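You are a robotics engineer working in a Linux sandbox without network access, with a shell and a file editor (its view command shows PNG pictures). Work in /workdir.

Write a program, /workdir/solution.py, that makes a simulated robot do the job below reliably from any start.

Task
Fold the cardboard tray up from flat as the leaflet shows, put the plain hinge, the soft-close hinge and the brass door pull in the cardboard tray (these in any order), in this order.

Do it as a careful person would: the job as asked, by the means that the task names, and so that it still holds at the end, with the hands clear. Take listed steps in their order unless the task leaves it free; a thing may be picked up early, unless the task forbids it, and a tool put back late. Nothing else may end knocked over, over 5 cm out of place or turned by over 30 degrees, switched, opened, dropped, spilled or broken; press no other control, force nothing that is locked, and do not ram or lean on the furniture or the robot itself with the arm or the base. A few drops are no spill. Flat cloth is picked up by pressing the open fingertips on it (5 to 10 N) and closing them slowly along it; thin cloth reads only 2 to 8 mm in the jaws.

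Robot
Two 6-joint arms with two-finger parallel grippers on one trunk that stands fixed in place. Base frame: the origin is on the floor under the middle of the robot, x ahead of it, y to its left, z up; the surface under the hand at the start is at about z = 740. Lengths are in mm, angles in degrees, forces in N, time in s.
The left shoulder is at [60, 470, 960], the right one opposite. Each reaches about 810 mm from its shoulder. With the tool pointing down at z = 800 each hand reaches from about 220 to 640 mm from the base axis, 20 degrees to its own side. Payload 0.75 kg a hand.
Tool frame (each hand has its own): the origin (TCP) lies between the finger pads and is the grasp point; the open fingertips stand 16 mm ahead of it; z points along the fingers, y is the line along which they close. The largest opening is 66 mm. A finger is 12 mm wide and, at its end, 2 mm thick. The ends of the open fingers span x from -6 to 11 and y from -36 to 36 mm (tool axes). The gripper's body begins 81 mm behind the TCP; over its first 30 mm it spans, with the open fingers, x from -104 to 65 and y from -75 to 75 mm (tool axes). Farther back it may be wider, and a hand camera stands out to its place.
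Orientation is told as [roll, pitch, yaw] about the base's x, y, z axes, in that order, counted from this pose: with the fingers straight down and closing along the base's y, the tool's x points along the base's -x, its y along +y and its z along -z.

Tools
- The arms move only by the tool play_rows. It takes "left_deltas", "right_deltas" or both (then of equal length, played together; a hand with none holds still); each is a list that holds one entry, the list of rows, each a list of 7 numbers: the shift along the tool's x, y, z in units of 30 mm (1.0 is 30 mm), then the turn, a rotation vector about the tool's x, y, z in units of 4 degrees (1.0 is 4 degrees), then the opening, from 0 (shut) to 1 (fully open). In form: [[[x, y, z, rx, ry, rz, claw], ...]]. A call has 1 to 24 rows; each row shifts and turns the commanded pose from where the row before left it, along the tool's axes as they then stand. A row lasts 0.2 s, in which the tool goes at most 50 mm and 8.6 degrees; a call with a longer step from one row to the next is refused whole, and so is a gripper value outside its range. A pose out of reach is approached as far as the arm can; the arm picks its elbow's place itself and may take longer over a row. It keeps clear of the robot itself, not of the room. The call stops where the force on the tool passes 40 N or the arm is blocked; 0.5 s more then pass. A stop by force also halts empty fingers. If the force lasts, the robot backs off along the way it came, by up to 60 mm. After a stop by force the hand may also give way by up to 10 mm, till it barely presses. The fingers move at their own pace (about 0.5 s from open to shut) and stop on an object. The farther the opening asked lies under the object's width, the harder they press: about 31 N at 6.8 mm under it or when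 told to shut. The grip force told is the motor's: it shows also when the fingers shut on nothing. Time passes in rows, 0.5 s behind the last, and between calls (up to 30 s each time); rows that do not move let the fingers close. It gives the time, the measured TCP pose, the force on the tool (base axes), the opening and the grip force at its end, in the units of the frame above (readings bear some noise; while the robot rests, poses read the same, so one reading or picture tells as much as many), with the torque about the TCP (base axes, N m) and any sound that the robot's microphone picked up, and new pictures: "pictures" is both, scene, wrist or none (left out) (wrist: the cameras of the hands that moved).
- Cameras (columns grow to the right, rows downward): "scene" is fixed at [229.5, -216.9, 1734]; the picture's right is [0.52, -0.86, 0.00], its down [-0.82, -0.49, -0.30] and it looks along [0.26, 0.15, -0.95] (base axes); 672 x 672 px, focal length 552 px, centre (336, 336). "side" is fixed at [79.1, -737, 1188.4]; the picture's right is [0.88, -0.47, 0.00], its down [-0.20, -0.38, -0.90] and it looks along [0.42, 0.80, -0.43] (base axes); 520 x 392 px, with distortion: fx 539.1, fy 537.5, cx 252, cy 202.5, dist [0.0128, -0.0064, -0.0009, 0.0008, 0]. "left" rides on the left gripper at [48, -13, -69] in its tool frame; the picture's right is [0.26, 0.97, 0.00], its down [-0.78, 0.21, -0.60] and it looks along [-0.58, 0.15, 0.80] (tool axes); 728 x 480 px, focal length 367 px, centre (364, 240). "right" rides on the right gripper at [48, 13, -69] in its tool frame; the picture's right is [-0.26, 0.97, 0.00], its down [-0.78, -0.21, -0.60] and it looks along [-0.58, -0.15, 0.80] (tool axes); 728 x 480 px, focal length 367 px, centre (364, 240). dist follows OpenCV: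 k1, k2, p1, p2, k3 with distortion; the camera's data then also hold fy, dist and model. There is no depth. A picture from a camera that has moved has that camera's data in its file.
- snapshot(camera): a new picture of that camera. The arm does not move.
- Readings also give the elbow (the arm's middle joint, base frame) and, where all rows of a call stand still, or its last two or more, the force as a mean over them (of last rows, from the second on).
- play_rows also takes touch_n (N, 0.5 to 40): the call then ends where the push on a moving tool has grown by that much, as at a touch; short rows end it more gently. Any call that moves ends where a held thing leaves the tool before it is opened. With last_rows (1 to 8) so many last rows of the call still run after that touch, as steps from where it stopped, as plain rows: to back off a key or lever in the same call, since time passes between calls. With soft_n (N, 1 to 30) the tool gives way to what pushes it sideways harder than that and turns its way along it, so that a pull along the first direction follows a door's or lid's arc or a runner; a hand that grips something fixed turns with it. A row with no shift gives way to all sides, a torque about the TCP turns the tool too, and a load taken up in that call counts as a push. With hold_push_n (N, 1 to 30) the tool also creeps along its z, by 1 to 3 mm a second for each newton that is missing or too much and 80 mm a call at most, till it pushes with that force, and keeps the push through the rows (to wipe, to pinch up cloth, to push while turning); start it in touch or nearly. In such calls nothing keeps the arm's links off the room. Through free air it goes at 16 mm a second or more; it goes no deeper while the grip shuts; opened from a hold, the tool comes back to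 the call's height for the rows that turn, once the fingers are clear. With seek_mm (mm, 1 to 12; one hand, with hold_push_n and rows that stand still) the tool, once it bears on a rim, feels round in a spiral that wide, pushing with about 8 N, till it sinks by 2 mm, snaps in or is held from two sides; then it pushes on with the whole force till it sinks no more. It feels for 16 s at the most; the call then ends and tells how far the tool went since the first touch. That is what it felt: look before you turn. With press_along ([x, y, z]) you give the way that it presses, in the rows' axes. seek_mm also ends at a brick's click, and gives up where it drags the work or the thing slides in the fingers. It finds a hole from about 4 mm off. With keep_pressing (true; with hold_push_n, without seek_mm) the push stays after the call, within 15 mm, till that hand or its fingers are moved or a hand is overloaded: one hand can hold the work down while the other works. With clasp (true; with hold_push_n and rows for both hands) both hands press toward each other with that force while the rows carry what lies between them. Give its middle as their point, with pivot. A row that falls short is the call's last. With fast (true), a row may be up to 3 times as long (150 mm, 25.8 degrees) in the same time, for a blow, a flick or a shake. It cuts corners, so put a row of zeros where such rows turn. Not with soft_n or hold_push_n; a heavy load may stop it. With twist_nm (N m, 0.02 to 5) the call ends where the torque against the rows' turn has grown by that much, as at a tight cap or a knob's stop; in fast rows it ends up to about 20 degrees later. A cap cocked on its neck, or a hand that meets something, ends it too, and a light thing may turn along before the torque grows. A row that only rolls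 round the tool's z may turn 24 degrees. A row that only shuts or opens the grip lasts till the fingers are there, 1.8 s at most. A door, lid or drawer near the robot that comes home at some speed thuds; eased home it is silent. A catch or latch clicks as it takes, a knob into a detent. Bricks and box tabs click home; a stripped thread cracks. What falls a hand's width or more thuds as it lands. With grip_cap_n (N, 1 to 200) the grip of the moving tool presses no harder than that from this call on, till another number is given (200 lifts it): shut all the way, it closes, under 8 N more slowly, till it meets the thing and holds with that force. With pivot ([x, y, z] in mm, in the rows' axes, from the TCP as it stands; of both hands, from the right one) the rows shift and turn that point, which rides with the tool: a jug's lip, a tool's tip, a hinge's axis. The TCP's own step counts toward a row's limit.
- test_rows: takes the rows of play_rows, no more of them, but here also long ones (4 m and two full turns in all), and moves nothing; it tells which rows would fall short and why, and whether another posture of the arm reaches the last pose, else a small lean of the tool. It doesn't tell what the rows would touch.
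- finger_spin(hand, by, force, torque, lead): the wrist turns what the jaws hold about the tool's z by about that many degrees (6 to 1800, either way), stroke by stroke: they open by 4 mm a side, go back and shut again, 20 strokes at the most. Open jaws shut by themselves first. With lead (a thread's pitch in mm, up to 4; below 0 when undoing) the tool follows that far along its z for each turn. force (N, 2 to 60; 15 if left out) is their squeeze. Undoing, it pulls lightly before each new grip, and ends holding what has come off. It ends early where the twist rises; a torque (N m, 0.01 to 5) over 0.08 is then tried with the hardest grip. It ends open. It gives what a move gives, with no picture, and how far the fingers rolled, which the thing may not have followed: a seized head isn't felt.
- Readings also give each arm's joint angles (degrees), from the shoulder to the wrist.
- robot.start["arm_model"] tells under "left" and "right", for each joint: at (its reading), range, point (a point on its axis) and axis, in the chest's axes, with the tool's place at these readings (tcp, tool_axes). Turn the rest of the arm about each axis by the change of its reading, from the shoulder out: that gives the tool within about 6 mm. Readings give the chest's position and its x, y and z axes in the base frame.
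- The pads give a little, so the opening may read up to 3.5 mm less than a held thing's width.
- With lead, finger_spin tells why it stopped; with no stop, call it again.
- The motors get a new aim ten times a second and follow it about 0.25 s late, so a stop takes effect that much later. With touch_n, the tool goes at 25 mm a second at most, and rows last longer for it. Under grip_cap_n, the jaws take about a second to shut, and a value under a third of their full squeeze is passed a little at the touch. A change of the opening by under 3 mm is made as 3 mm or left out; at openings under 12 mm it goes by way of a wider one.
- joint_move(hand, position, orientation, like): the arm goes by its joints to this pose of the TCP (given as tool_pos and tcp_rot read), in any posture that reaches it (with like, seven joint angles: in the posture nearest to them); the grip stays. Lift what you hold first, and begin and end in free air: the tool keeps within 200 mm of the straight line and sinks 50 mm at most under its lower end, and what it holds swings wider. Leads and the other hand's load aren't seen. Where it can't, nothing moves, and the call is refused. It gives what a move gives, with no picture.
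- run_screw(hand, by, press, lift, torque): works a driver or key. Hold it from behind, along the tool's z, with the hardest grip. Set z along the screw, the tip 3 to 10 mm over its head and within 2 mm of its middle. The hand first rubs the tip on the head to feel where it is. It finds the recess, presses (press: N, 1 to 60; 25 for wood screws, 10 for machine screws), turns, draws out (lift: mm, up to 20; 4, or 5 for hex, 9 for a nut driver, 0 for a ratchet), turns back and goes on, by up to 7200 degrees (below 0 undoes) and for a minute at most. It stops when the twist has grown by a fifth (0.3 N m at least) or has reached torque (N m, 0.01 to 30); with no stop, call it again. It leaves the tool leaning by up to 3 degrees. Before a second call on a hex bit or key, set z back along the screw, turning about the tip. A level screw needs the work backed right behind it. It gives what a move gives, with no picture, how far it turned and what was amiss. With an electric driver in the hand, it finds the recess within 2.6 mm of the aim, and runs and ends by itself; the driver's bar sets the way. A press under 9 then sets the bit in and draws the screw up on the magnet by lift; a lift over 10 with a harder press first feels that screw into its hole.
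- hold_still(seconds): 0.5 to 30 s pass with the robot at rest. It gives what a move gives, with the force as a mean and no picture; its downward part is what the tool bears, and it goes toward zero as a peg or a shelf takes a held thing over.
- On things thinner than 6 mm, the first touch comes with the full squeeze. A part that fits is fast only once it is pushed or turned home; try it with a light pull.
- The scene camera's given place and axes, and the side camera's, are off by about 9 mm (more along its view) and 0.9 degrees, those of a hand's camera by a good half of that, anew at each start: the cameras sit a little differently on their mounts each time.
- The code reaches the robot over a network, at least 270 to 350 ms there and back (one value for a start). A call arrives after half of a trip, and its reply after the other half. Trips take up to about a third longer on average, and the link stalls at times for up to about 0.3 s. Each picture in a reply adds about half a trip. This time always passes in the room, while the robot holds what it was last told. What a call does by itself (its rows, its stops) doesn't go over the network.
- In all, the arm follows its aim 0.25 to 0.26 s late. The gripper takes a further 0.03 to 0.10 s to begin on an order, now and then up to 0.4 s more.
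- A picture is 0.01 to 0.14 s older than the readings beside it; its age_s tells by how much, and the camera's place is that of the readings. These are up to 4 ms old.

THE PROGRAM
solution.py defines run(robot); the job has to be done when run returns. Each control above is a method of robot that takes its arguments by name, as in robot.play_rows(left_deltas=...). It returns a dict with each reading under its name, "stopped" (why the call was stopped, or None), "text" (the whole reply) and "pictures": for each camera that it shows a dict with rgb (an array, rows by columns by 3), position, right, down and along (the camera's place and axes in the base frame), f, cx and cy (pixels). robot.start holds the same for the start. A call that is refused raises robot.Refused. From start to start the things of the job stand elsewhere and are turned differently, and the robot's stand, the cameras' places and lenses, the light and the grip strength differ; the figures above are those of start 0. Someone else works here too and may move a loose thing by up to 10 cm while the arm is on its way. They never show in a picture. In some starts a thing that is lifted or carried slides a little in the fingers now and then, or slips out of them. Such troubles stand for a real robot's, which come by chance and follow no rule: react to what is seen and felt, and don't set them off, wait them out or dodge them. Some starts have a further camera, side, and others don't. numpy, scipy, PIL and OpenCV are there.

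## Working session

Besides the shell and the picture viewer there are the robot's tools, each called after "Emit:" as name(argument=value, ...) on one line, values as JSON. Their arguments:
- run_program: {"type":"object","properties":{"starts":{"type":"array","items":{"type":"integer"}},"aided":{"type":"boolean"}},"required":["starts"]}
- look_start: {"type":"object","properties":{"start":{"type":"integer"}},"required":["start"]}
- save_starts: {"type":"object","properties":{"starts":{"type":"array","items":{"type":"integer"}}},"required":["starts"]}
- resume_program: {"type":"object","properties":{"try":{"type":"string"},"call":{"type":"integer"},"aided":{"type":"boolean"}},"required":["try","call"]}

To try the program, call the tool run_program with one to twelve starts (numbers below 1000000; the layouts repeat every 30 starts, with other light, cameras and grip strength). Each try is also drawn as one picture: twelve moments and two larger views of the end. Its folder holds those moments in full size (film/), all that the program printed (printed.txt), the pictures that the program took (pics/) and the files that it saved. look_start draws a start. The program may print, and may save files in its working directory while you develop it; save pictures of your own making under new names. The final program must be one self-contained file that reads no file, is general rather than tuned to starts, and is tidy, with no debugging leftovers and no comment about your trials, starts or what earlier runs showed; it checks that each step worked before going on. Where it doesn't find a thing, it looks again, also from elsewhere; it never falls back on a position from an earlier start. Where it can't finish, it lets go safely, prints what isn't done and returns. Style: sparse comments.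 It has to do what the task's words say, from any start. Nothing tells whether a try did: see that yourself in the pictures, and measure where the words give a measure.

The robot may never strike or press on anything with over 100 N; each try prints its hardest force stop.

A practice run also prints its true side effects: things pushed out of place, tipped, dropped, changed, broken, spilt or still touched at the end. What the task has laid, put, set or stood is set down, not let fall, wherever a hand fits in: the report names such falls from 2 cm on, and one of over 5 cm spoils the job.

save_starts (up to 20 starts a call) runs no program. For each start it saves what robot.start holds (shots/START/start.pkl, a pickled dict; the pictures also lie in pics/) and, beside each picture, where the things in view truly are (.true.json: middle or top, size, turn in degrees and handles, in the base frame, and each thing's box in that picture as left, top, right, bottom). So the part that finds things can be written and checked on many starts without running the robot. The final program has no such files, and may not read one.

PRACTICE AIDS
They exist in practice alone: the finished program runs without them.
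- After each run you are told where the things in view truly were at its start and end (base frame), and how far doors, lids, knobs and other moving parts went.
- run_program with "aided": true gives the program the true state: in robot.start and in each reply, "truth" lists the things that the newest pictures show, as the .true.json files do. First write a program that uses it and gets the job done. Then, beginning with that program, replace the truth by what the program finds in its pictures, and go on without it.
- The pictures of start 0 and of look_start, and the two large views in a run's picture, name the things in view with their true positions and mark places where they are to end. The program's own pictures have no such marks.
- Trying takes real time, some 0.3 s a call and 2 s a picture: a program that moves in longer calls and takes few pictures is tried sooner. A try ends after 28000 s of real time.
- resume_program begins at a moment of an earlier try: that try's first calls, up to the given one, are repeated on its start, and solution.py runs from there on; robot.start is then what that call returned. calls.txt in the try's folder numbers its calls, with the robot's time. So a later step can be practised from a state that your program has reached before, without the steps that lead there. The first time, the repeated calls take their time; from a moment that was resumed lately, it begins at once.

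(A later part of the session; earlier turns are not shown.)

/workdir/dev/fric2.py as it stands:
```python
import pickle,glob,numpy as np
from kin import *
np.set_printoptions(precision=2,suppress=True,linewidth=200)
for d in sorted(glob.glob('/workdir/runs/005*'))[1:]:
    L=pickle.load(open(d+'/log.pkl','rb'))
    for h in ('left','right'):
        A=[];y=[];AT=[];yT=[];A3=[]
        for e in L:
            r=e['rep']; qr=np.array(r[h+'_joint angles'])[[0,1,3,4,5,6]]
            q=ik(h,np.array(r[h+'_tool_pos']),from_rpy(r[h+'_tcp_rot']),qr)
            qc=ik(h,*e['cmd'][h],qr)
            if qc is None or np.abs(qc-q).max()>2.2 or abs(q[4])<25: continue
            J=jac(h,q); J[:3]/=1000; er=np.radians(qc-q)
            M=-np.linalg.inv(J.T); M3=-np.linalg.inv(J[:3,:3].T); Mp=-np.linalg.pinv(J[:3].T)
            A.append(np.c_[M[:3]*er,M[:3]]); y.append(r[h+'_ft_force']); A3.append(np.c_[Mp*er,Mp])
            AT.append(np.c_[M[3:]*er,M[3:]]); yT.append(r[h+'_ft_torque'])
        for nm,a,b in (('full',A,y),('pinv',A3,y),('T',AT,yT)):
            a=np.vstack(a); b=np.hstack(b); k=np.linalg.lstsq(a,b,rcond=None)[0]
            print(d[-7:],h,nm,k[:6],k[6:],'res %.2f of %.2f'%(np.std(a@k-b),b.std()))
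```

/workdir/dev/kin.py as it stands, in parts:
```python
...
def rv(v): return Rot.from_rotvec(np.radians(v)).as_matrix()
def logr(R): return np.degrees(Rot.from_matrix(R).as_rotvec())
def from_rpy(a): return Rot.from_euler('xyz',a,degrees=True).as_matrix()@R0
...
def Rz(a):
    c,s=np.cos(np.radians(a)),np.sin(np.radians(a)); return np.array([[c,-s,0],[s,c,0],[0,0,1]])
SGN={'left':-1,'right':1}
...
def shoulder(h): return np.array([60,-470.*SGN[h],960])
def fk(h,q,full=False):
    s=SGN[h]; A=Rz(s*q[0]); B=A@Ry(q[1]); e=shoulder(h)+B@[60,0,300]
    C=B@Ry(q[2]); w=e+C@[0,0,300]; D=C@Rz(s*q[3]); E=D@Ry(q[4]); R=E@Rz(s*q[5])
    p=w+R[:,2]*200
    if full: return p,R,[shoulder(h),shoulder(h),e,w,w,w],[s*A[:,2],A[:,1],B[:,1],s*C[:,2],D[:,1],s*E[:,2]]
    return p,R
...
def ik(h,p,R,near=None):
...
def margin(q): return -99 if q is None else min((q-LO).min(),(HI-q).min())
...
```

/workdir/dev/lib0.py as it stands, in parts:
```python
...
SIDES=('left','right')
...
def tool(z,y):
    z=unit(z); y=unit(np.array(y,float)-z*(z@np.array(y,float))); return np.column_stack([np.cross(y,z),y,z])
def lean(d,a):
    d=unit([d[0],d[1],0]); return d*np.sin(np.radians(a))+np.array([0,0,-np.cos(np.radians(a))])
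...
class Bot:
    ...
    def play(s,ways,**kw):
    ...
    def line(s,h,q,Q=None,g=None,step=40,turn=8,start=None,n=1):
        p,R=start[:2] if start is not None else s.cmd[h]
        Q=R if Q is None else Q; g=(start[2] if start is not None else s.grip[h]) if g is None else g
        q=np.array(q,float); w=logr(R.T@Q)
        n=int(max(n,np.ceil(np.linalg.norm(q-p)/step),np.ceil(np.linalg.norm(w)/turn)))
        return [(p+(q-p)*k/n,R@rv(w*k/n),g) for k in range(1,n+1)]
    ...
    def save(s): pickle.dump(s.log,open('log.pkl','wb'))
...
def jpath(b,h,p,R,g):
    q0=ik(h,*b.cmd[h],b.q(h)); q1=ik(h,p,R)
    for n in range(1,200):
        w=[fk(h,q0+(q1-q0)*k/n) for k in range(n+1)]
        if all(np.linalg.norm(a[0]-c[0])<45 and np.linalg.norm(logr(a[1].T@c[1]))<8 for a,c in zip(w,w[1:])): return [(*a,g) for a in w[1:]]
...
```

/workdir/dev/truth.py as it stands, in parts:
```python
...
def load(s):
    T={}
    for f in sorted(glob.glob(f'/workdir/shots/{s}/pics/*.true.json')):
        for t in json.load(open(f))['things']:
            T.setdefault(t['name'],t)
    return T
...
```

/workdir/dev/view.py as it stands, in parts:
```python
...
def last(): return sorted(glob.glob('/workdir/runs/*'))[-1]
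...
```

View /workdir/dev/a.png

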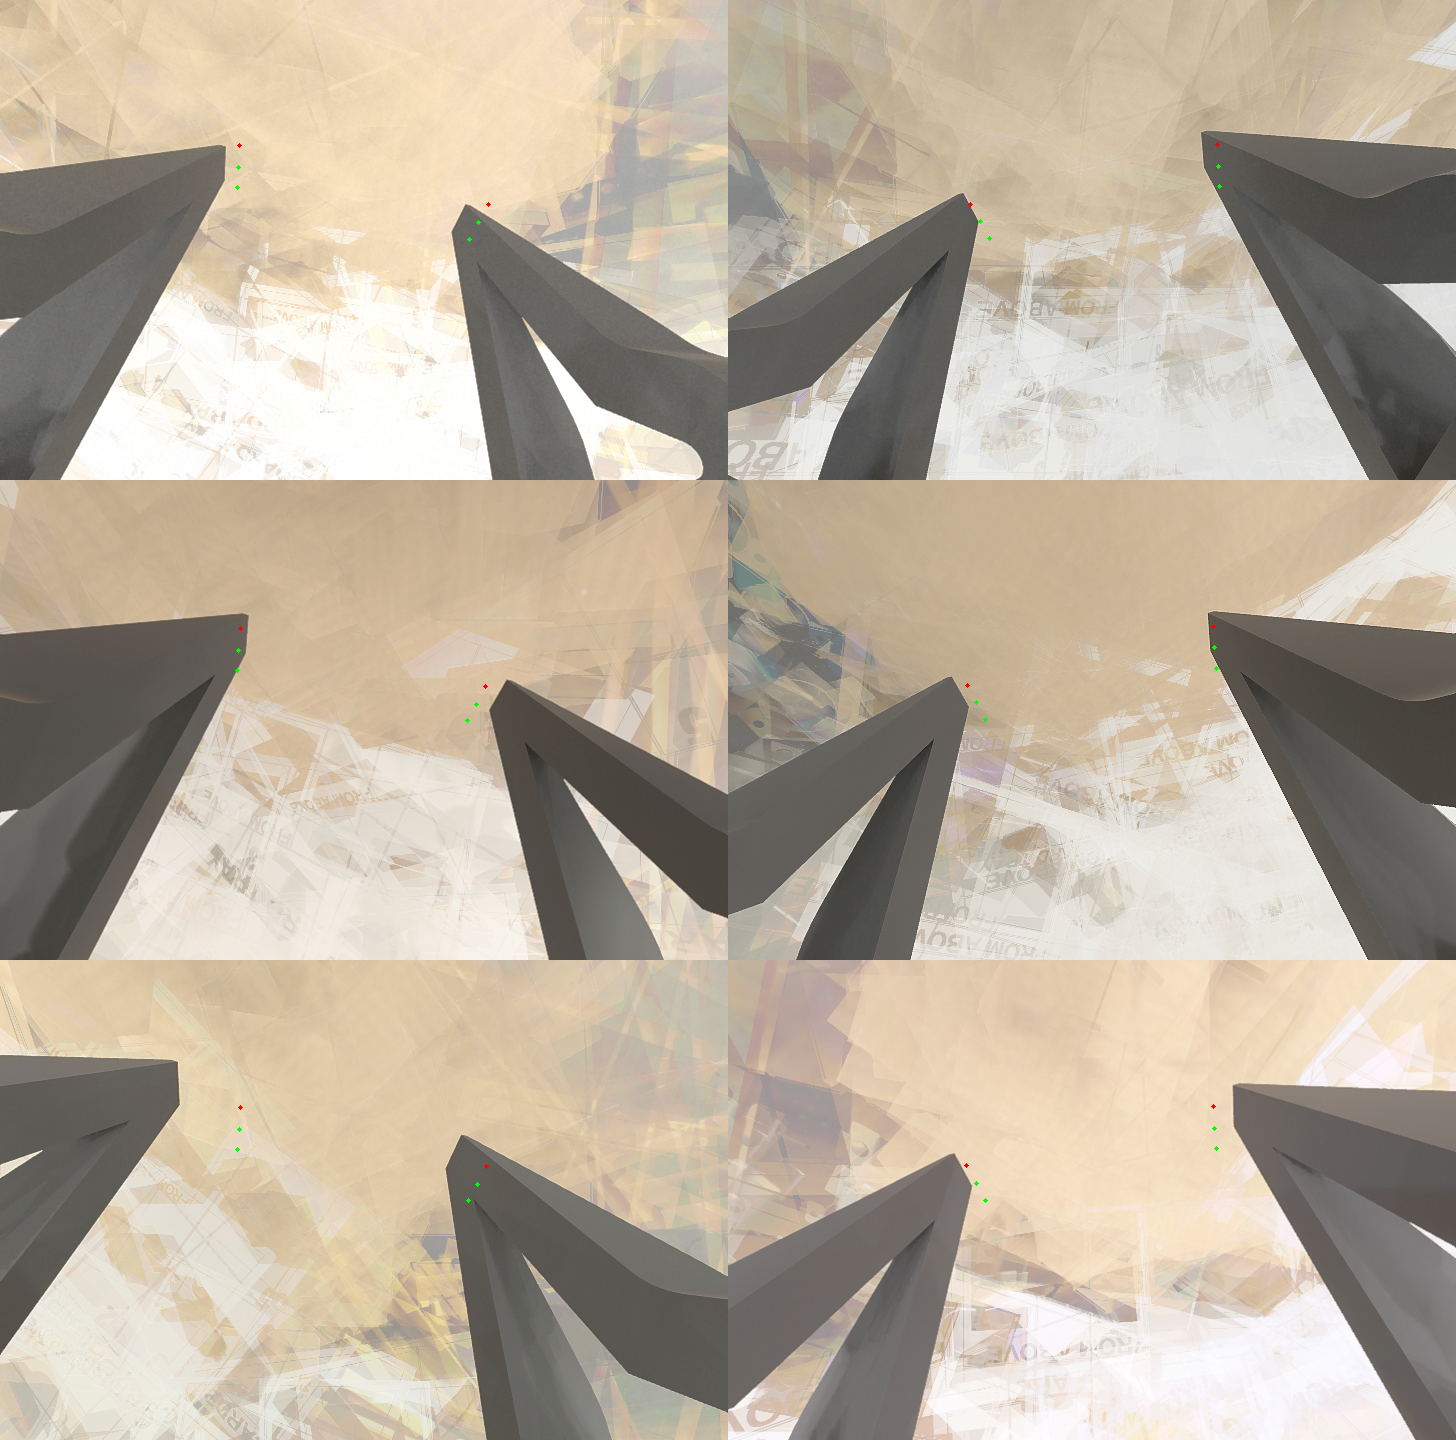

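```bash
cd /workdir/dev; cat > fing.py <<'E'
import pickle,glob,numpy as np,cv2
from kin import *
from scipy.optimize import least_squares
np.set_printoptions(precision=2,suppress=True,linewidth=200)
MOUNT={h:(np.array([47.8,12.8*s,-69.8]),np.array([[-0.2553*s,0.9668,0],[-0.7757,-0.2051*s,-0.5968],[-0.5771,-0.1523*s,0.8023]]).T) for h,s in SGN.items()}
CAL=pickle.load(open('/tmp/cal.pkl','rb'))
S=[]
for d in sorted(glob.glob('/workdir/runs/005*')):
    L=[e for e in pickle.load(open(d+'/log.pkl','rb')) if e['kw'].get('pictures')]
    for h in ('left','right'):
        st=np.array([e['rep']['pictures'][h]['rgb'][...,0] for e in L]); im=np.percentile(st,90,axis=0).astype('f4')
        r=[e['rep'] for e in L]
        C=np.mean([from_rpy(a[h+'_tcp_rot']).T@(a['pictures'][h]['position']-a[h+'_tool_pos']) for a in r],0)
        RC=np.mean([from_rpy(a[h+'_tcp_rot']).T@np.column_stack([a['pictures'][h][k] for k in('right','down','along')]) for a in r],0)
        print(h,C,RC.T.round(4).tolist())
        big=cv2.resize(im,None,fx=4,fy=4,interpolation=cv2.INTER_LINEAR)
        m=cv2.morphologyEx((big<115).astype('u1'),cv2.MORPH_OPEN,np.ones((3,3),'u1'))
        n,lab,stt,_=cv2.connectedComponentsWithStats(m); fs=[]
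        for i in sorted(np.argsort(-stt[1:,4])[:2]+1,key=lambda i:stt[i,0]):
            c=max(cv2.findContours((lab==i).astype('u1'),cv2.RETR_EXTERNAL,cv2.CHAIN_APPROX_NONE)[0],key=len)[:,0]
            c=(c+.5)/4-.5; s=-1 if not fs else 1
            A=c[np.argmax(-s*c[:,0]*0.35-c[:,1])]; B=c[np.argmax(-s*c[:,0]-0.25*c[:,1]*(1 if (s*SGN[h]>0) else 0.3))]
            dA=np.linalg.norm(c-A,axis=1); dB=np.linalg.norm(c-B,axis=1)
            fs.append((A,B,c[(dA<170)][::8]))
        S.append((d,h,fs,[x for x in CAL if x['run']==d and x['h']==h]))
pickle.dump(S,open('/tmp/fing.pkl','wb'))
def outline(g,s):
    xa,xb,t,z,a1,b1,a2,b2=g
    A=np.array([xa,s*(33+t),z]); Ai=np.array([xa,s*33,z]); B=np.array([xb,s*33,z])
    return np.array([A+60*np.array([a1,s*b1,-1]),A,Ai,B,B+60*np.array([a2,s*b2,-1])])
def dist(P,U):
    D=[]
    for a,b in zip(U,U[1:]):
        t=np.clip((P-a)@(b-a)/((b-a)@(b-a)),0,1); D.append(np.linalg.norm(P-a-t[:,None]*(b-a),axis=1))
    return np.min(D,0)
def res(x,show=False):
    g=x[:8]; out=[(g-g0)/[3,3,.5,2,.2,.2,.2,.03]]
    for k,(d,h,fs,cal) in enumerate(S):
        v=x[8+k*12:20+k*12]; bl=x[80+k//2*3:83+k//2*3]
        C=MOUNT[h][0]+v[:3]; RC=rv(v[3:6])@MOUNT[h][1]; e=[]
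        for s,(A,B,c) in zip((-1,1),fs):
            u=(outline(g,s)-C)@RC; u=[364,240]+366.7*u[:,:2]/u[:,2:]
            e.append(dist(c,u))
        e=np.concatenate(e); out.append(e/1.5); E=[]
        for a in cal:
            p,R=fk(h,ik(h,a['p'],a['R'],a['q'])+v[6:]); Ct=a['C']+a['x'][:3]; Rt=rv(a['x'][3:])@a['RC']
            Z=Rz(bl[2]); Ct=Z@(Ct-[440,0,0])+[440+bl[0],bl[1],0]
            E.append(np.r_[p+R@C-Ct,4*logr(R@RC@(Z@Rt).T)])
        out+=E; out.append(v/([4]*3+[.6]*3+[2]*6)); out.append(bl/.5)
        if show: print(d[-7:],h,'mount',v[:6],'joints',v[6:],'px %.2f'%np.median(e),'res',np.std(E,0)/[1,1,1,4,4,4])
    return np.concatenate(out)
g0=np.array([8,-4,2,16,.25,.4,-.25,0])
x=np.r_[g0,np.zeros(81)]
init=[[5,4.5,-4.1],[1.2,1.9,-4.6],[-1.8,-2.2,2.7],[-2.1,2.1,1.3],[-6.7,12,5.3],[-4.5,-2,8.3]]
for k in range(6): x[8+k*12:11+k*12]=-np.array(init[k])*[1,-1,1]*0
for fs in (10,1.5):
    x=least_squares(res,x,loss='soft_l1',f_scale=fs,max_nfev=25).x
res(x,True); print(x[:8]); print(x[80:])
E
time python3 fing.py
```

```text
left [ 47.47 -12.78 -69.58] [[0.2559, 0.9667, -0.0007], [-0.7757, 0.2049, -0.5969], [-0.5769, 0.1533, 0.8023]]
right [ 47.48  12.39 -70.05] [[-0.2561, 0.9666, -0.0007], [-0.7755, -0.2059, -0.5968], [-0.577, -0.1523, 0.8024]]
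left [ 47.89 -12.36 -69.74] [[0.2567, 0.9665, -0.0004], [-0.7751, 0.2057, -0.5974], [-0.5773, 0.1537, 0.8019]]
right [ 47.59  13.08 -69.9 ] [[-0.2546, 0.967, -0.0008], [-0.7757, -0.2048, -0.597], [-0.5775, -0.1514, 0.8023]]
left [ 48.1  -12.62 -69.6 ] [[0.2568, 0.9665, -0.0008], [-0.7757, 0.2056, -0.5967], [-0.5765, 0.1539, 0.8025]]
right [ 48.13  12.92 -69.91] [[-0.2558, 0.9667, -0.0004], [-0.7761, -0.2056, -0.5962], [-0.5764, -0.1522, 0.8028]]
_start1 left mount [ 4.35  0.37  0.21 -0.67 -0.08 -2.79] joints [ 1.5  -0.5   0.49 -3.61 -1.33 -3.05] px 1.96 res [1.73 1.06 0.71 0.16 0.38 0.22]
_start1 right mount [-0.08  2.05  1.15 -0.45 -0.25  1.68] joints [-0.22 -1.29  0.81  1.68 -0.86 -0.34] px 2.59 res [1.14 2.41 1.45 0.4  0.35 0.24]
start18 left mount [-0.83 -2.27  3.04 -0.27  0.08 -1.29] joints [ 0.91 -0.01 -0.06 -1.33 -1.09  0.88] px 2.32 res [1.02 1.42 0.74 0.15 0.21 0.1 ]
start18 right mount [ -8.49 -10.52   1.43   0.29   1.89 -15.45] joints [ 0.67 -1.11  1.89 -0.27 -2.41 17.05] px 12.50 res [2.28 4.71 3.13 1.18 0.71 0.67]
_start8 left mount [-3.39 12.57  3.73  0.45  0.02 -0.41] joints [-0.21 -0.14  0.24  0.91 -1.48 -1.16] px 2.39 res [1.39 1.64 1.38 0.29 0.32 0.13]
_start8 right mount [-3.17  0.07  5.33  0.61  0.4   1.27] joints [ 0.12  0.11  0.01  0.19 -0.57 -0.85] px 1.48 res [1.53 1.75 1.31 0.37 0.4  0.25]
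[ 13.67 -16.33  -5.34  11.13   0.27   0.25   0.74  -0.19]
[-0.08  0.    0.    0.73  0.24  0.39 -0.09 -0.48 -0.71]
real	1m23.685s
user	1m27.675s
sys	0m0.351s
```

```bash
cd /workdir/dev; cat > fric3.py <<'E'
import pickle,glob,numpy as np
from kin import *
np.set_printoptions(precision=2,suppress=True,linewidth=200)
def grav(h,q):
    p,R,P,Ax=fk(h,q,True)
    ms=[(0.8,(P[0]+P[2])/2),(0.75,(P[2]+P[3])/2),(1.0,P[3]+R[:,2]*75)]
    return np.array([sum(m*9.8*np.cross(c-P[j],[0,0,1])@Ax[j] for m,c in ms[[0,0,1,2,2,2][j]:]) for j in range(6)])/1000
for d in sorted(glob.glob('/workdir/runs/005*')):
    L=pickle.load(open(d+'/log.pkl','rb'))
    for h in ('left','right'):
        E=[];S=[];G=[];prev=None
        for e in L:
            r=e['rep']; qr=np.array(r[h+'_joint angles'])[[0,1,3,4,5,6]]
            q=ik(h,np.array(r[h+'_tool_pos']),from_rpy(r[h+'_tcp_rot']),qr)
            c=e['cmd'][h]; qc=ik(h,*c,qr)
            if prev is not None and qc is not None and np.abs(qc-q).max()<2.5 and abs(q[4])>25:
                qb=ik(h,c[0]+(prev[0]-c[0])*0.15,c[1]@rv(logr(c[1].T@prev[1])*0.15),qc)
                if qb is not None: E.append(qc-q); S.append(qc-qb); G.append(grav(h,q))
            prev=c
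        E,S,G=map(np.array,(E,S,G)); print(d[-7:],h,len(E))
        for j in range(6):
            ok=np.abs(S[:,j])>0.5; s=np.sign(S[ok,j]); g=G[ok,j]; y=E[ok,j]; o=''
            for A in (np.c_[s,s*0+1],np.c_[s,g],np.c_[s,s*0+1,g,s*abs(g)]):
                k=np.linalg.lstsq(A,y,rcond=None)[0]; o+=f' | {k} {np.std(A@k-y):.2f}'
            if j in(0,1,2,4) or d[-1]=='1': print('  ',j,ok.sum(),'g %.1f±%.1f'%(g.mean(),g.std()),o)
E
python3 fric3.py
```

```text
_start1 left 36
   0 17 g 0.0±0.0  | [0.16 0.09] 0.11 | [0.16 0.  ] 0.11 | [0.16 0.09 0.   0.  ] 0.11
   1 13 g -6.6±1.0  | [ 0.57 -0.09] 0.15 | [0.58 0.02] 0.14 | [ 0.84  0.76  0.13 -0.03] 0.11
   2 17 g -3.4±0.2  | [ 0.38 -0.01] 0.20 | [0.38 0.  ] 0.20 | [ 0.37 -0.27 -0.08  0.  ] 0.20
   3 18 g 0.1±0.1  | [ 0.12 -0.4 ] 0.28 | [ 0.35 -2.36] 0.33 | [ 0.1  -0.36 -1.02  0.82] 0.27
   4 18 g -0.0±0.1  | [0.22 0.01] 0.24 | [ 0.26 -0.87] 0.21 | [ 0.15 -0.02 -1.24  1.32] 0.19
   5 18 g -0.0±0.0  | [0.11 0.25] 0.22 | [0.14 0.  ] 0.22 | [0.11 0.25 0.   0.  ] 0.22
_start1 right 34
   0 11 g 0.0±0.0  | [ 0.1  -0.06] 0.07 | [0.11 0.  ] 0.07 | [ 0.1  -0.06  0.    0.  ] 0.07
   1 13 g -9.0±0.6  | [ 0.79 -0.85] 0.26 | [0.82 0.1 ] 0.24 | [ 1.96  0.91  0.19 -0.12] 0.21
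   2 16 g -3.9±0.1  | [0.35 0.45] 0.48 | [ 0.36 -0.12] 0.48 | [ 1.57 -3.18 -0.93 -0.29] 0.46
   3 15 g 0.1±0.1  | [ 0.18 -0.17] 0.17 | [ 0.21 -0.66] 0.20 | [ 0.13 -0.21  0.15  0.29] 0.17
   4 17 g -0.1±0.1  | [ 0.08 -0.31] 0.33 | [-0.02  1.74] 0.34 | [ 0.01 -0.26  0.64  0.39] 0.32
   5 23 g -0.0±0.0  | [ 0.21 -0.04] 0.32 | [0.21 0.  ] 0.32 | [ 0.21 -0.04 -0.   -0.  ] 0.32
start18 left 37
   0 10 g 0.0±0.0  | [0.08 0.04] 0.22 | [0.08 0.  ] 0.22 | [0.08 0.04 0.   0.  ] 0.22
   1 17 g -7.7±0.7  | [ 0.69 -0.22] 0.24 | [0.7  0.03] 0.23 | [0.39 0.77 0.13 0.05] 0.23
   2 18 g -3.6±0.2  | [ 0.44 -0.12] 0.30 | [0.44 0.03] 0.30 | [ 3.52  1.25  0.42 -0.89] 0.28
   4 15 g 0.0±0.2  | [0.07 0.27] 0.22 | [ 0.26 -0.58] 0.25 | [ 0.04  0.26 -0.39  0.37] 0.21
start18 right 43
   0 13 g 0.0±0.0  | [ 0.09 -0.03] 0.08 | [0.1 0. ] 0.08 | [ 0.09 -0.03  0.    0.  ] 0.08
   1 19 g -8.0±0.9  | [ 0.8  -0.33] 0.20 | [0.82 0.04] 0.18 | [0.7  0.94 0.16 0.02] 0.17
   2 21 g -3.8±0.2  | [0.51 0.05] 0.28 | [ 0.51 -0.01] 0.28 | [-0.55  1.99  0.51  0.28] 0.27
   4 21 g -0.1±0.1  | [ 0.21 -0.08] 0.17 | [0.19 0.13] 0.17 | [ 0.24 -0.1  -0.22 -0.14] 0.16
_start8 left 40
   0 16 g 0.0±0.0  | [0.11 0.11] 0.12 | [0.1 0. ] 0.12 | [0.11 0.11 0.   0.  ] 0.12
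   1 17 g -7.0±0.5  | [ 0.68 -0.13] 0.13 | [0.69 0.02] 0.13 | [0.29 0.66 0.12 0.06] 0.13
   2 18 g -3.4±0.2  | [ 0.42 -0.19] 0.21 | [0.42 0.06] 0.21 | [ 1.36  0.6   0.24 -0.28] 0.20
   4 18 g 0.0±0.1  | [0.21 0.2 ] 0.27 | [ 0.3  -0.65] 0.24 | [ 0.2   0.23 -1.05  0.56] 0.23
_start8 right 44
   0 17 g 0.0±0.0  | [ 0.08 -0.01] 0.10 | [0.08 0.  ] 0.10 | [ 0.08 -0.01  0.    0.  ] 0.10
   1 21 g -9.1±0.7  | [ 0.78 -0.81] 0.35 | [0.8  0.09] 0.35 | [-1.23  0.28  0.13  0.23] 0.32
   2 26 g -3.9±0.1  | [0.4  0.43] 0.40 | [ 0.41 -0.11] 0.40 | [-3.46 -1.86 -0.6   1.  ] 0.38
   4 26 g -0.1±0.1  | [ 0.18 -0.48] 0.32 | [0.01 1.65] 0.39 | [ 0.12 -0.47 -0.09  0.56] 0.32
```

```bash
cd /workdir/dev; python3 fric2.py; cat > t2.py <<'E'
import pickle,glob,numpy as np,cv2
from PIL import Image
out=[]
for d in sorted(glob.glob('/workdir/runs/005*')):
    L=[e for e in pickle.load(open(d+'/log.pkl','rb')) if e['kw'].get('pictures')]
    for h in ('left','right'):
        st=np.array([e['rep']['pictures'][h]['rgb'][...,0] for e in L]); im=np.percentile(st,90,axis=0).astype('f4')
        np.save(f'/tmp/comp_{d[-2:]}_{h}.npy',im)
        big=cv2.resize(im,None,fx=4,fy=4,interpolation=cv2.INTER_LINEAR)
        m=cv2.morphologyEx((big<120).astype('u1'),cv2.MORPH_OPEN,np.ones((3,3),'u1'))
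        n,lab,stt,_=cv2.connectedComponentsWithStats(m)
        for i in sorted(np.argsort(-stt[1:,4])[:2]+1,key=lambda i:stt[i,0]):
            c=max(cv2.findContours((lab==i).astype('u1'),cv2.RETR_EXTERNAL,cv2.CHAIN_APPROX_NONE)[0],key=len)
            a=cv2.approxPolyDP(c,4,True)[:,0]; a=(a+.5)/4-.5
            print(d[-7:],h,len(a),np.round(a[np.abs(a[:,0]-364)<400][:14]).astype(int).tolist())
E
python3 t2.py
```

```text
start18 left full [  9.25 139.76  80.04 -18.96 -36.06  24.11] [-0.92  0.78  0.61  1.13  0.81  1.03] res 2.25 of 5.54
start18 left pinv [ 16.78  95.45 382.91 157.5  340.97  -0.  ] [-0.05 -1.22  2.01  0.78 -3.74  0.  ] res 2.66 of 5.54
start18 left T [ 4.36  9.03 -2.36  3.41 10.51 -1.93] [-0.21 -0.08 -0.19 -0.04 -0.1   0.  ] res 0.08 of 0.10
start18 right full [ 76.47 136.21  53.    -4.83 -12.03 -18.93] [-2.01  0.6  -0.03  2.62  0.26  2.33] res 2.31 of 5.67
start18 right pinv [-23.96  88.8  285.62  50.78  17.87   0.  ] [-0.52 -1.54  1.48  0.57 -3.89  0.  ] res 2.98 of 5.67
start18 right T [17.17 -0.08 -1.02  3.88 17.28 -1.42] [ 0.02  0.28  0.1   0.   -0.01 -0.01] res 0.09 of 0.12
_start8 left full [ 13.54 124.85  97.78  14.23   1.49  -7.52] [-0.88  0.16  0.48  1.    0.2   1.02] res 1.42 of 4.59
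_start8 left pinv [ 75.56  96.82 372.48 145.33 111.49  -0.  ] [ 0.03 -0.1   0.53  0.87  0.1   0.  ] res 1.96 of 4.59
_start8 left T [37.81  1.88  2.89  1.09 15.11  0.89] [-0.24  0.25 -0.01 -0.04 -0.15 -0.01] res 0.09 of 0.13
_start8 right full [104.64 180.83 -32.1  257.7  -90.15 -97.24] [ 3.39  0.8  -0.83 -3.54 -0.84 -3.79] res 4.58 of 7.14
_start8 right pinv [ -8.48 130.16 415.8   31.31 376.93   0.  ] [ 0.12 -3.37  3.28  0.07 -6.17  0.  ] res 3.86 of 7.14
_start8 right T [19.55  7.93 -5.07  6.63  8.92 -3.26] [ 0.11  0.42  0.27 -0.    0.14 -0.  ] res 0.10 of 0.13
_start1 left 11 [[224, 146], [216, 145], [0, 173], [0, 319], [17, 317], [20, 318], [0, 336], [0, 479], [60, 479], [224, 180], [225, 150]]
_start1 left 23 [[465, 205], [452, 230], [452, 233], [492, 479], [594, 479], [583, 442], [573, 419], [522, 317], [595, 405], [676, 438], [690, 445], [699, 456], [703, 466], [702, 475]]
_start1 right 12 [[235, 193], [230, 194], [0, 318], [0, 411], [61, 394], [82, 386], [182, 288], [111, 419], [101, 445], [90, 479], [197, 479], [250, 222]]
_start1 right 10 [[473, 132], [476, 167], [641, 479], [727, 479], [727, 351], [697, 320], [655, 284], [727, 282], [727, 149], [489, 131]]
start18 left 10 [[247, 135], [240, 133], [0, 154], [0, 332], [15, 329], [18, 330], [0, 345], [0, 479], [88, 479], [245, 173]]
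start18 left 12 [[506, 200], [489, 231], [548, 479], [663, 479], [657, 464], [642, 434], [563, 300], [564, 299], [701, 428], [727, 438], [727, 314], [511, 200]]
start18 right 141 [[0, 116], [0, 159], [16, 167], [20, 173], [18, 174], [20, 182], [18, 183], [19, 190], [3, 183], [22, 202], [21, 204], [15, 204], [13, 201], [16, 202]]
start18 right 11 [[480, 133], [483, 172], [640, 479], [727, 479], [727, 347], [723, 341], [704, 325], [705, 324], [727, 327], [727, 153], [488, 131]]
_start8 left 9 [[177, 102], [172, 100], [0, 95], [0, 204], [41, 189], [42, 190], [0, 218], [0, 394], [179, 144]]
_start8 left 51 [[461, 175], [445, 209], [454, 268], [454, 277], [456, 281], [458, 303], [464, 330], [463, 334], [462, 332], [462, 334], [465, 337], [469, 363], [468, 368], [467, 366]]
_start8 right 21 [[226, 194], [220, 195], [0, 305], [0, 449], [5, 447], [75, 382], [77, 382], [81, 384], [94, 387], [79, 382], [78, 380], [103, 376], [106, 366], [101, 362]]
_start8 right 11 [[505, 125], [505, 162], [507, 169], [687, 479], [727, 479], [727, 298], [681, 263], [682, 262], [727, 287], [727, 131], [512, 123]]
```

```bash
cd /workdir/dev; cat > fing.py <<'E'
import pickle,glob,numpy as np,cv2
from kin import *
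from scipy.optimize import least_squares
np.set_printoptions(precision=2,suppress=True,linewidth=200)
MOUNT={h:(np.array([47.8,12.7*s,-69.8]),np.array([[-0.2559*s,0.9667,0],[-0.7756,-0.2053*s,-0.5968],[-0.577,-0.1527*s,0.8023]]).T) for h,s in SGN.items()}
CAL=pickle.load(open('/tmp/cal.pkl','rb'))
CORN={('t1','left'):((225,147),(465,205)),('t1','right'):((235,193),(473,132)),('18','left'):((247,135),(506,200)),('18','right'):((223,197),(480,133)),('t8','left'):((177,102),(461,175)),('t8','right'):((226,194),(505,125))}
def pts(g,s):
    xa,xb,t,z,a1,b1,a2,b2=g
    A=np.array([xa,s*(33+t),z]); Ai=np.array([xa,s*33,z]); B=np.array([xb,s*33,z])
    k=np.arange(2,32,2.)[:,None]
    P=np.vstack([A+k*[a1,s*b1,-1],Ai+(B-Ai)*np.linspace(.2,.8,7)[:,None],B+k*[a2,s*b2,-1]])
    T=np.vstack([np.tile([-a1,-s*b1,1],(15,1)),np.tile([-1,0,0],(7,1)),np.tile([a2,s*b2,-1],(15,1))])
    return P,T*s
def pr(P,h,v):
    u=(P-MOUNT[h][0]-v[:3])@(rv(v[3:6])@MOUNT[h][1]); return [364,240]+366.7*u[:,:2]/u[:,2:]
g=np.array([8,-4,2,16,.25,.4,-.25,0]); S=[]; V=[]
for d in sorted(glob.glob('/workdir/runs/005*')):
    for h in ('left','right'):
        im=cv2.GaussianBlur(np.load(f'/tmp/comp_{d[-2:]}_{h}.npy'),(0,0),0.8)
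        v=least_squares(lambda v:(pr(np.array([[8,-33,16],[8,33,16]]),h,np.r_[v,0,0,0])-CORN[d[-2:],h]).ravel(),np.zeros(3)).x
        S.append((d,h,im,[dict(a,q=ik(h,a['p'],a['R'],a['q'])) for a in CAL if a['run']==d and a['h']==h][::2])); V.append(np.r_[v,np.zeros(9)])
x=np.r_[g,np.ravel(V),np.zeros(9)]
def allp(g): return [np.vstack(a) for a in zip(pts(g,-1),pts(g,1))]
def res(x,show=False):
    g=x[:8]; out=[(g-g0)/[3,3,1,1,.2,.2,.2,.03]]; P,_=allp(g)
    for k,(d,h,im,cal) in enumerate(S):
        v=x[8+k*12:20+k*12]; bl=x[80+k//2*3:83+k//2*3]
        C=MOUNT[h][0]+v[:3]; RC=rv(v[3:6])@MOUNT[h][1]
        t,n,ok=TG[k]; e=((pr(P,h,v)-t)*n).sum(1)[ok]; out.append(e); E=[]; Z=Rz(bl[2])
        for a in cal:
            p,R=fk(h,a['q']+v[6:]); Ct=a['C']+a['x'][:3]; Rt=a.setdefault('Rt',None)
            if Rt is None: Rt=a['Rt']=rv(a['x'][3:])@a['RC']
            Ct=Z@(Ct-[440,0,0])+[440+bl[0],bl[1],0]; M=R@RC@(Z@Rt).T
            E.append(np.r_[p+R@C-Ct,4*28.65*np.array([M[2,1]-M[1,2],M[0,2]-M[2,0],M[1,0]-M[0,1]])])
        out+=E; out.append(v/([4]*3+[.6]*3+[2]*6)); out.append(bl/.5)
        if show: print(d[-7:],h,'mount',v[:6],'joints',v[6:],ok.sum(),'px %.2f'%np.median(abs(e)),'res',np.std(E,0)/[1,1,1,4,4,4])
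    return np.concatenate(out)
g0=g.copy()
for w in (25,10,4):
    TG=[]; P,T=allp(x[:8])
    for k,(d,h,im,cal) in enumerate(S):
        v=x[8+k*12:20+k*12]; u=pr(P,h,v); t=pr(P+T*.1,h,v)-u; n=np.c_[-t[:,1],t[:,0]]; n/=np.linalg.norm(n,axis=1)[:,None]
        s=np.arange(-w,w+.1,.25); G=(u[:,None]+n[:,None]*s[None,:,None]).astype('f4')
        a=cv2.remap(im,G[...,0],G[...,1],cv2.INTER_LINEAR,borderMode=cv2.BORDER_REPLICATE); dd=a[:,6:]-a[:,:-6]
        if k==0: print('sign',dd.sum())
        dd*=np.sign(dd.sum()); j=dd.argmax(1); TG.append((u+n*s[j+3][:,None],n,dd.max(1)>25))
    x=least_squares(res,x,loss='soft_l1',f_scale=1.5,max_nfev=8).x
res(x,True); print(x[:8]); print(x[80:])
E
time python3 fing.py
```

```text
sign 70315.56
sign 65355.742
sign 65549.414
_start1 left mount [ 5.56  3.42 -2.77 -0.42 -0.11 -0.34] joints [ 1.54  0.12  0.04 -3.68 -1.23 -0.55] 74 px 0.09 res [1.53 0.46 0.39 0.11 0.35 0.15]
_start1 right mount [ 0.43  1.57 -4.64 -0.54  0.06  0.19] joints [-0.15 -0.72  0.83  1.66 -1.58  1.09] 74 px 0.10 res [1.31 1.43 0.78 0.25 0.39 0.28]
start18 left mount [-2.25 -3.12  3.45 -0.34  0.19 -0.32] joints [ 0.92 -0.22  0.24 -1.37 -1.15  1.47] 74 px 0.09 res [0.91 0.5  0.63 0.09 0.2  0.09]
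start18 right mount [-1.83  2.86  2.51  0.32 -0.13  0.17] joints [-0.08 -0.14 -0.03  0.65 -0.16  0.73] 73 px 0.08 res [1.09 0.78 0.56 0.17 0.27 0.12]
_start8 left mount [-5.86 13.05  5.17  0.32 -0.2  -0.08] joints [-0.05 -0.6   0.73  1.12 -1.51 -0.47] 74 px 0.12 res [1.23 0.78 1.19 0.17 0.3  0.16]
_start8 right mount [-5.63 -1.83  7.45  0.11  0.54 -0.14] joints [ 0.29 -0.15  0.03 -0.18 -0.27  0.46] 74 px 0.10 res [1.04 1.3  1.28 0.4  0.39 0.13]
[ 8.77 -1.17  1.95 16.36  0.2   0.42 -0.35  0.09]
[ 0.25  0.12 -0.03  0.12 -0.07  0.03  0.05 -0.22 -0.29]
real	0m6.488s
user	0m8.051s
sys	0m0.079s
```

```bash
cd /workdir; cat > solution.py <<'E'
import sys,os; sys.path.insert(0,'/workdir/dev')
from lib0 import *
def run(robot):
    b=Bot(robot); rng=np.random.default_rng(1)
    b.log.append(dict(cmd=dict(b.cmd),rep={k:v for k,v in robot.start.items() if k!='pictures'},way={}))
    def pose(h):
        s=-SGN[h]
        while 1:
            p=np.array([rng.uniform(330,520),s*rng.uniform(130,330),rng.uniform(820,900)])
            d=p-shoulder(h); R=tool(lean(d[:2]+rng.normal(0,200,2),rng.uniform(0,30)),Rz(rng.uniform(-30,30))@[0,1,0])
            if margin(ik(h,p,R))>8: return p,R
    for k in range(10):
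        T={h:pose(h) for h in SIDES}
        W={h:jpath(b,h,*T[h],1) for h in SIDES}
        b.play(W); b.log[-1]['way']=W
        for i in range(6):
            W={h:b.line(h,T[h][0]+rng.uniform(-25,25,3),T[h][1]@rv(rng.normal(0,2,3)),step=[20,8,4][i%3]) for h in SIDES}
            b.play(W); b.log[-1]['way']=W
        b.last=robot.hold_still(seconds=2); b.log.append(dict(cmd=dict(b.cmd),rep=b.last,way={}))
    print(b.last['text'])
    b.save()
E
```

```text
(no output)
```

Emit:
run_program(starts=[1,8], aided=true)

```text
start 1: the program ran to its end; ended at 171 s after 80 calls; force stops 0; side effects: none; picture: runs/015_start1/film.png
truly, at the start (base frame, mm): cardboard tray middle [416.0, 42.0, 741.0], turned -79.0 degrees; plain hinge middle [298.0, -306.0, 750.0], turned 155.0 degrees; cardboard tray inside top [420.0, 42.0, 742.0], turned -79.0 degrees; soft-close hinge middle [452.0, -349.0, 754.0], turned -64.0 degrees; brass door pull middle [434.0, 341.0, 754.0], turned 94.0 degrees; cardboard tray front wall middle [320.0, 23.0, 741.0], turned to 0.0 degrees (shut 90.0, open 0.0); cardboard tray left front ear middle [296.0, 156.0, 741.0], turned to 0.0 degrees (shut 90.0, open 0.0); cardboard tray left outer wall middle [390.0, 171.0, 741.0], turned to 0.0 degrees (shut 90.0, open 0.0); cardboard tray left wall top middle [384.0, 199.0, 741.0], turned to 0.0 degrees (shut 90.0, open 0.0); cardboard tray right front ear middle [348.0, -109.0, 741.0], turned to 0.0 degrees (shut 90.0, open 0.0); cardboard tray left inner wall middle [379.0, 226.0, 741.0], turned to 0.0 degrees (shut 90.0, open 0.0); cardboard tray back wall middle [511.0, 61.0, 741.0], turned to 0.0 degrees (shut 90.0, open 0.0); cardboard tray left back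 ear middle [483.0, 193.0, 741.0], turned to 0.0 degrees (shut 90.0, open 0.0); cardboard tray right outer wall middle [441.0, -88.0, 741.0], turned to 0.0 degrees (shut 90.0, open 0.0); cardboard tray right wall top middle [447.0, -116.0, 741.0], turned to 0.0 degrees (shut 90.0, open 0.0); cardboard tray right inner wall middle [452.0, -143.0, 741.0], turned to 0.0 degrees (shut 90.0, open 0.0)
truly, at the end (base frame, mm): cardboard tray middle [416.0, 42.0, 741.0], turned -79.0 degrees; plain hinge middle [298.0, -306.0, 750.0], turned 155.0 degrees; cardboard tray inside top [420.0, 42.0, 742.0], turned -79.0 degrees; soft-close hinge middle [452.0, -349.0, 754.0], turned -64.0 degrees; brass door pull middle [434.0, 341.0, 754.0], turned 94.0 degrees; cardboard tray left back ear middle [483.0, 193.0, 741.0], turned to 0.0 degrees (shut 90.0, open 0.0); cardboard tray left outer wall middle [390.0, 171.0, 741.0], turned to 0.0 degrees (shut 90.0, open 0.0); cardboard tray left wall top middle [384.0, 199.0, 741.0], turned to 0.0 degrees (shut 90.0, open 0.0); cardboard tray left inner wall middle [379.0, 226.0, 741.0], turned to 0.0 degrees (shut 90.0, open 0.0); cardboard tray right inner wall middle [452.0, -143.0, 741.0], turned to 0.0 degrees (shut 90.0, open 0.0); cardboard tray back wall middle [511.0, 61.0, 741.0], turned to 0.0 degrees (shut 90.0, open 0.0); cardboard tray right wall top middle [447.0, -116.0, 741.0], turned to 0.0 degrees (shut 90.0, open 0.0); cardboard tray right outer wall middle [441.0, -88.0, 741.0], turned to 0.0 degrees (shut 90.0, open 0.0); cardboard tray left front ear middle [296.0, 156.0, 741.0], turned to 0.0 degrees (shut 90.0, open 0.0); cardboard tray right front ear middle [348.0, -109.0, 741.0], turned to 0.0 degrees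 (shut 90.0, open 0.0); cardboard tray right back ear middle [536.0, -72.0, 741.0], turned to 0.0 degrees (shut 90.0, open 0.0)
truly, parts that move: cardboard tray front wall turns from 90 (shut) to 0 (open) degrees: 0 at the start, 0 to 0 on the way, 0 at the end; cardboard tray left front ear turns from 90 (shut) to 0 (open) degrees: 0 at the start, 0 to 0 on the way, 0 at the end; cardboard tray left outer wall turns from 90 (shut) to 0 (open) degrees: 0 at the start, 0 to 0 on the way, 0 at the end; cardboard tray left wall top turns from 90 (shut) to 0 (open) degrees: 0 at the start, 0 to 0 on the way, 0 at the end; cardboard tray right front ear turns from 90 (shut) to 0 (open) degrees: 0 at the start, 0 to 0 on the way, 0 at the end; cardboard tray left inner wall turns from 90 (shut) to 0 (open) degrees: 0 at the start, 0 to 0 on the way, 0 at the end; cardboard tray back wall turns from 90 (shut) to 0 (open) degrees: 0 at the start, 0 to 0 on the way, 0 at the end; cardboard tray left back ear turns from 90 (shut) to 0 (open) degrees: 0 at the start, 0 to 0 on the way, 0 at the end
t: 171.3
left_tool_pos: [479.2, 199.0, 824.3]
left_tcp_rot: [-8.6, -4.1, -3.9]
left_ft_force: [6.1, -3.0, -1.7]
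left_mean force: [6.42, -3.6, -1.3]
left_ft_torque: [0.14, 0.12, -0.07]
left_finger_gap: 65.9
left_finger_force: 0.0
left_joint angles: [30.5, 33.7, 0.0, 87.4, 7.5, 51.6, 21.9]
left_elbow: [245.8, 359.8, 1177.1]
right_tool_pos: [464.5, -273.3, 822.7]
right_tcp_rot: [-0.6, 0.6, 20.8]
right_ft_force: [-7.0, -3.6, 0.8]
right_mean force: [-7.64, -4.09, 0.85]
right_ft_torque: [0.12, -0.17, -0.06]
right_finger_gap: 65.9
right_finger_force: 0.1
right_joint angles: [26.2, 30.3, 0.0, 93.5, -0.7, 56.9, 5.7]
right_elbow: [242.1, -380.9, 1189.1]
chest position: [0.0, 0.1, 960.1]
chest axes: [[1.0, 0.0, 0.0], [0.0, 1.0, 0.0], [0.0, 0.0, 1.0]]

start 8: the program ran to its end; ended at 182 s after 80 calls; force stops 0; side effects: none; picture: runs/015_start8/film.png
truly, at the start (base frame, mm): cardboard tray middle [438.0, 51.0, 741.0], turned -77.0 degrees; plain hinge middle [400.0, -253.0, 750.0], turned 96.0 degrees; cardboard tray inside top [442.0, 52.0, 742.0], turned -77.0 degrees; soft-close hinge middle [614.0, -283.0, 754.0], turned 128.0 degrees; brass door pull middle [404.0, 340.0, 754.0], turned 113.0 degrees; cardboard tray left front ear middle [316.0, 162.0, 741.0], turned to 0.0 degrees (shut 90.0, open 0.0); cardboard tray front wall middle [344.0, 30.0, 741.0], turned to 0.0 degrees (shut 90.0, open 0.0); cardboard tray left outer wall middle [409.0, 180.0, 741.0], turned to 0.0 degrees (shut 90.0, open 0.0); cardboard tray left wall top middle [403.0, 207.0, 741.0], turned to 0.0 degrees (shut 90.0, open 0.0); cardboard tray right front ear middle [375.0, -102.0, 741.0], turned to 0.0 degrees (shut 90.0, open 0.0); cardboard tray left inner wall middle [397.0, 234.0, 741.0], turned to 0.0 degrees (shut 90.0, open 0.0); cardboard tray right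 inner wall middle [479.0, -133.0, 741.0], turned to 0.0 degrees (shut 90.0, open 0.0); cardboard tray right wall top middle [473.0, -106.0, 741.0], turned to 0.0 degrees (shut 90.0, open 0.0); cardboard tray right outer wall middle [467.0, -78.0, 741.0], turned to 0.0 degrees (shut 90.0, open 0.0); cardboard tray left back ear middle [502.0, 204.0, 741.0], turned to 0.0 degrees (shut 90.0, open 0.0); cardboard tray back wall middle [533.0, 72.0, 741.0], turned to 0.0 degrees (shut 90.0, open 0.0)
truly, at the end (base frame, mm): cardboard tray middle [438.0, 51.0, 741.0], turned -77.0 degrees; plain hinge middle [400.0, -253.0, 750.0], turned 96.0 degrees; cardboard tray inside top [442.0, 52.0, 742.0], turned -77.0 degrees; soft-close hinge middle [614.0, -283.0, 754.0], turned 128.0 degrees; brass door pull middle [404.0, 340.0, 754.0], turned 113.0 degrees; cardboard tray left back ear middle [502.0, 204.0, 741.0], turned to 0.0 degrees (shut 90.0, open 0.0); cardboard tray left outer wall middle [409.0, 180.0, 741.0], turned to 0.0 degrees (shut 90.0, open 0.0); cardboard tray left wall top middle [403.0, 207.0, 741.0], turned to 0.0 degrees (shut 90.0, open 0.0); cardboard tray left inner wall middle [397.0, 234.0, 741.0], turned to 0.0 degrees (shut 90.0, open 0.0); cardboard tray back wall middle [533.0, 72.0, 741.0], turned to 0.0 degrees (shut 90.0, open 0.0); cardboard tray right inner wall middle [479.0, -133.0, 741.0], turned to 0.0 degrees (shut 90.0, open 0.0); cardboard tray right wall top middle [473.0, -106.0, 741.0], turned to 0.0 degrees (shut 90.0, open 0.0); cardboard tray left front ear middle [316.0, 162.0, 741.0], turned to 0.0 degrees (shut 90.0, open 0.0); cardboard tray right front ear middle [375.0, -102.0, 741.0], turned to 0.0 degrees (shut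 90.0, open 0.0); cardboard tray right outer wall middle [467.0, -78.0, 741.0], turned to 0.0 degrees (shut 90.0, open 0.0); cardboard tray front wall middle [344.0, 30.0, 741.0], turned to 0.0 degrees (shut 90.0, open 0.0)
truly, parts that move: cardboard tray left front ear turns from 90 (shut) to 0 (open) degrees: 0 at the start, 0 to 0 on the way, 0 at the end; cardboard tray front wall turns from 90 (shut) to 0 (open) degrees: 0 at the start, 0 to 0 on the way, 0 at the end; cardboard tray left outer wall turns from 90 (shut) to 0 (open) degrees: 0 at the start, 0 to 0 on the way, 0 at the end; cardboard tray left wall top turns from 90 (shut) to 0 (open) degrees: 0 at the start, 0 to 0 on the way, 0 at the end; cardboard tray right front ear turns from 90 (shut) to 0 (open) degrees: 0 at the start, 0 to 0 on the way, 0 at the end; cardboard tray left inner wall turns from 90 (shut) to 0 (open) degrees: 0 at the start, 0 to 0 on the way, 0 at the end; cardboard tray right inner wall turns from 90 (shut) to 0 (open) degrees: 0 at the start, 0 to 0 on the way, 0 at the end; cardboard tray right wall top turns from 90 (shut) to 0 (open) degrees: 0 at the start, 0 to 0 on the way, 0 at the end
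t: 181.7
left_tool_pos: [479.2, 198.5, 825.6]
left_tcp_rot: [-8.4, -4.3, -3.9]
left_ft_force: [3.9, -3.1, -1.6]
left_mean force: [5.17, -2.74, -1.38]
left_ft_torque: [0.16, 0.06, -0.08]
left_finger_gap: 66.0
left_finger_force: 0.0
left_joint angles: [30.7, 33.6, 0.0, 87.4, 7.1, 51.7, 22.4]
left_elbow: [245.0, 359.9, 1177.0]
right_tool_pos: [463.3, -273.8, 823.6]
right_tcp_rot: [-0.7, 0.4, 20.9]
right_ft_force: [-5.5, -3.3, 0.9]
right_mean force: [-6.3, -3.31, 1.17]
right_ft_torque: [0.14, -0.09, -0.04]
right_finger_gap: 66.0
right_finger_force: 0.1
right_joint angles: [26.2, 29.9, 0.0, 94.0, -0.8, 56.7, 5.7]
right_elbow: [240.0, -380.9, 1190.1]
chest position: [0.0, 0.1, 960.0]
chest axes: [[1.0, 0.0, 0.0], [0.0, 1.0, 0.0], [0.0, 0.0, 1.0]]
```

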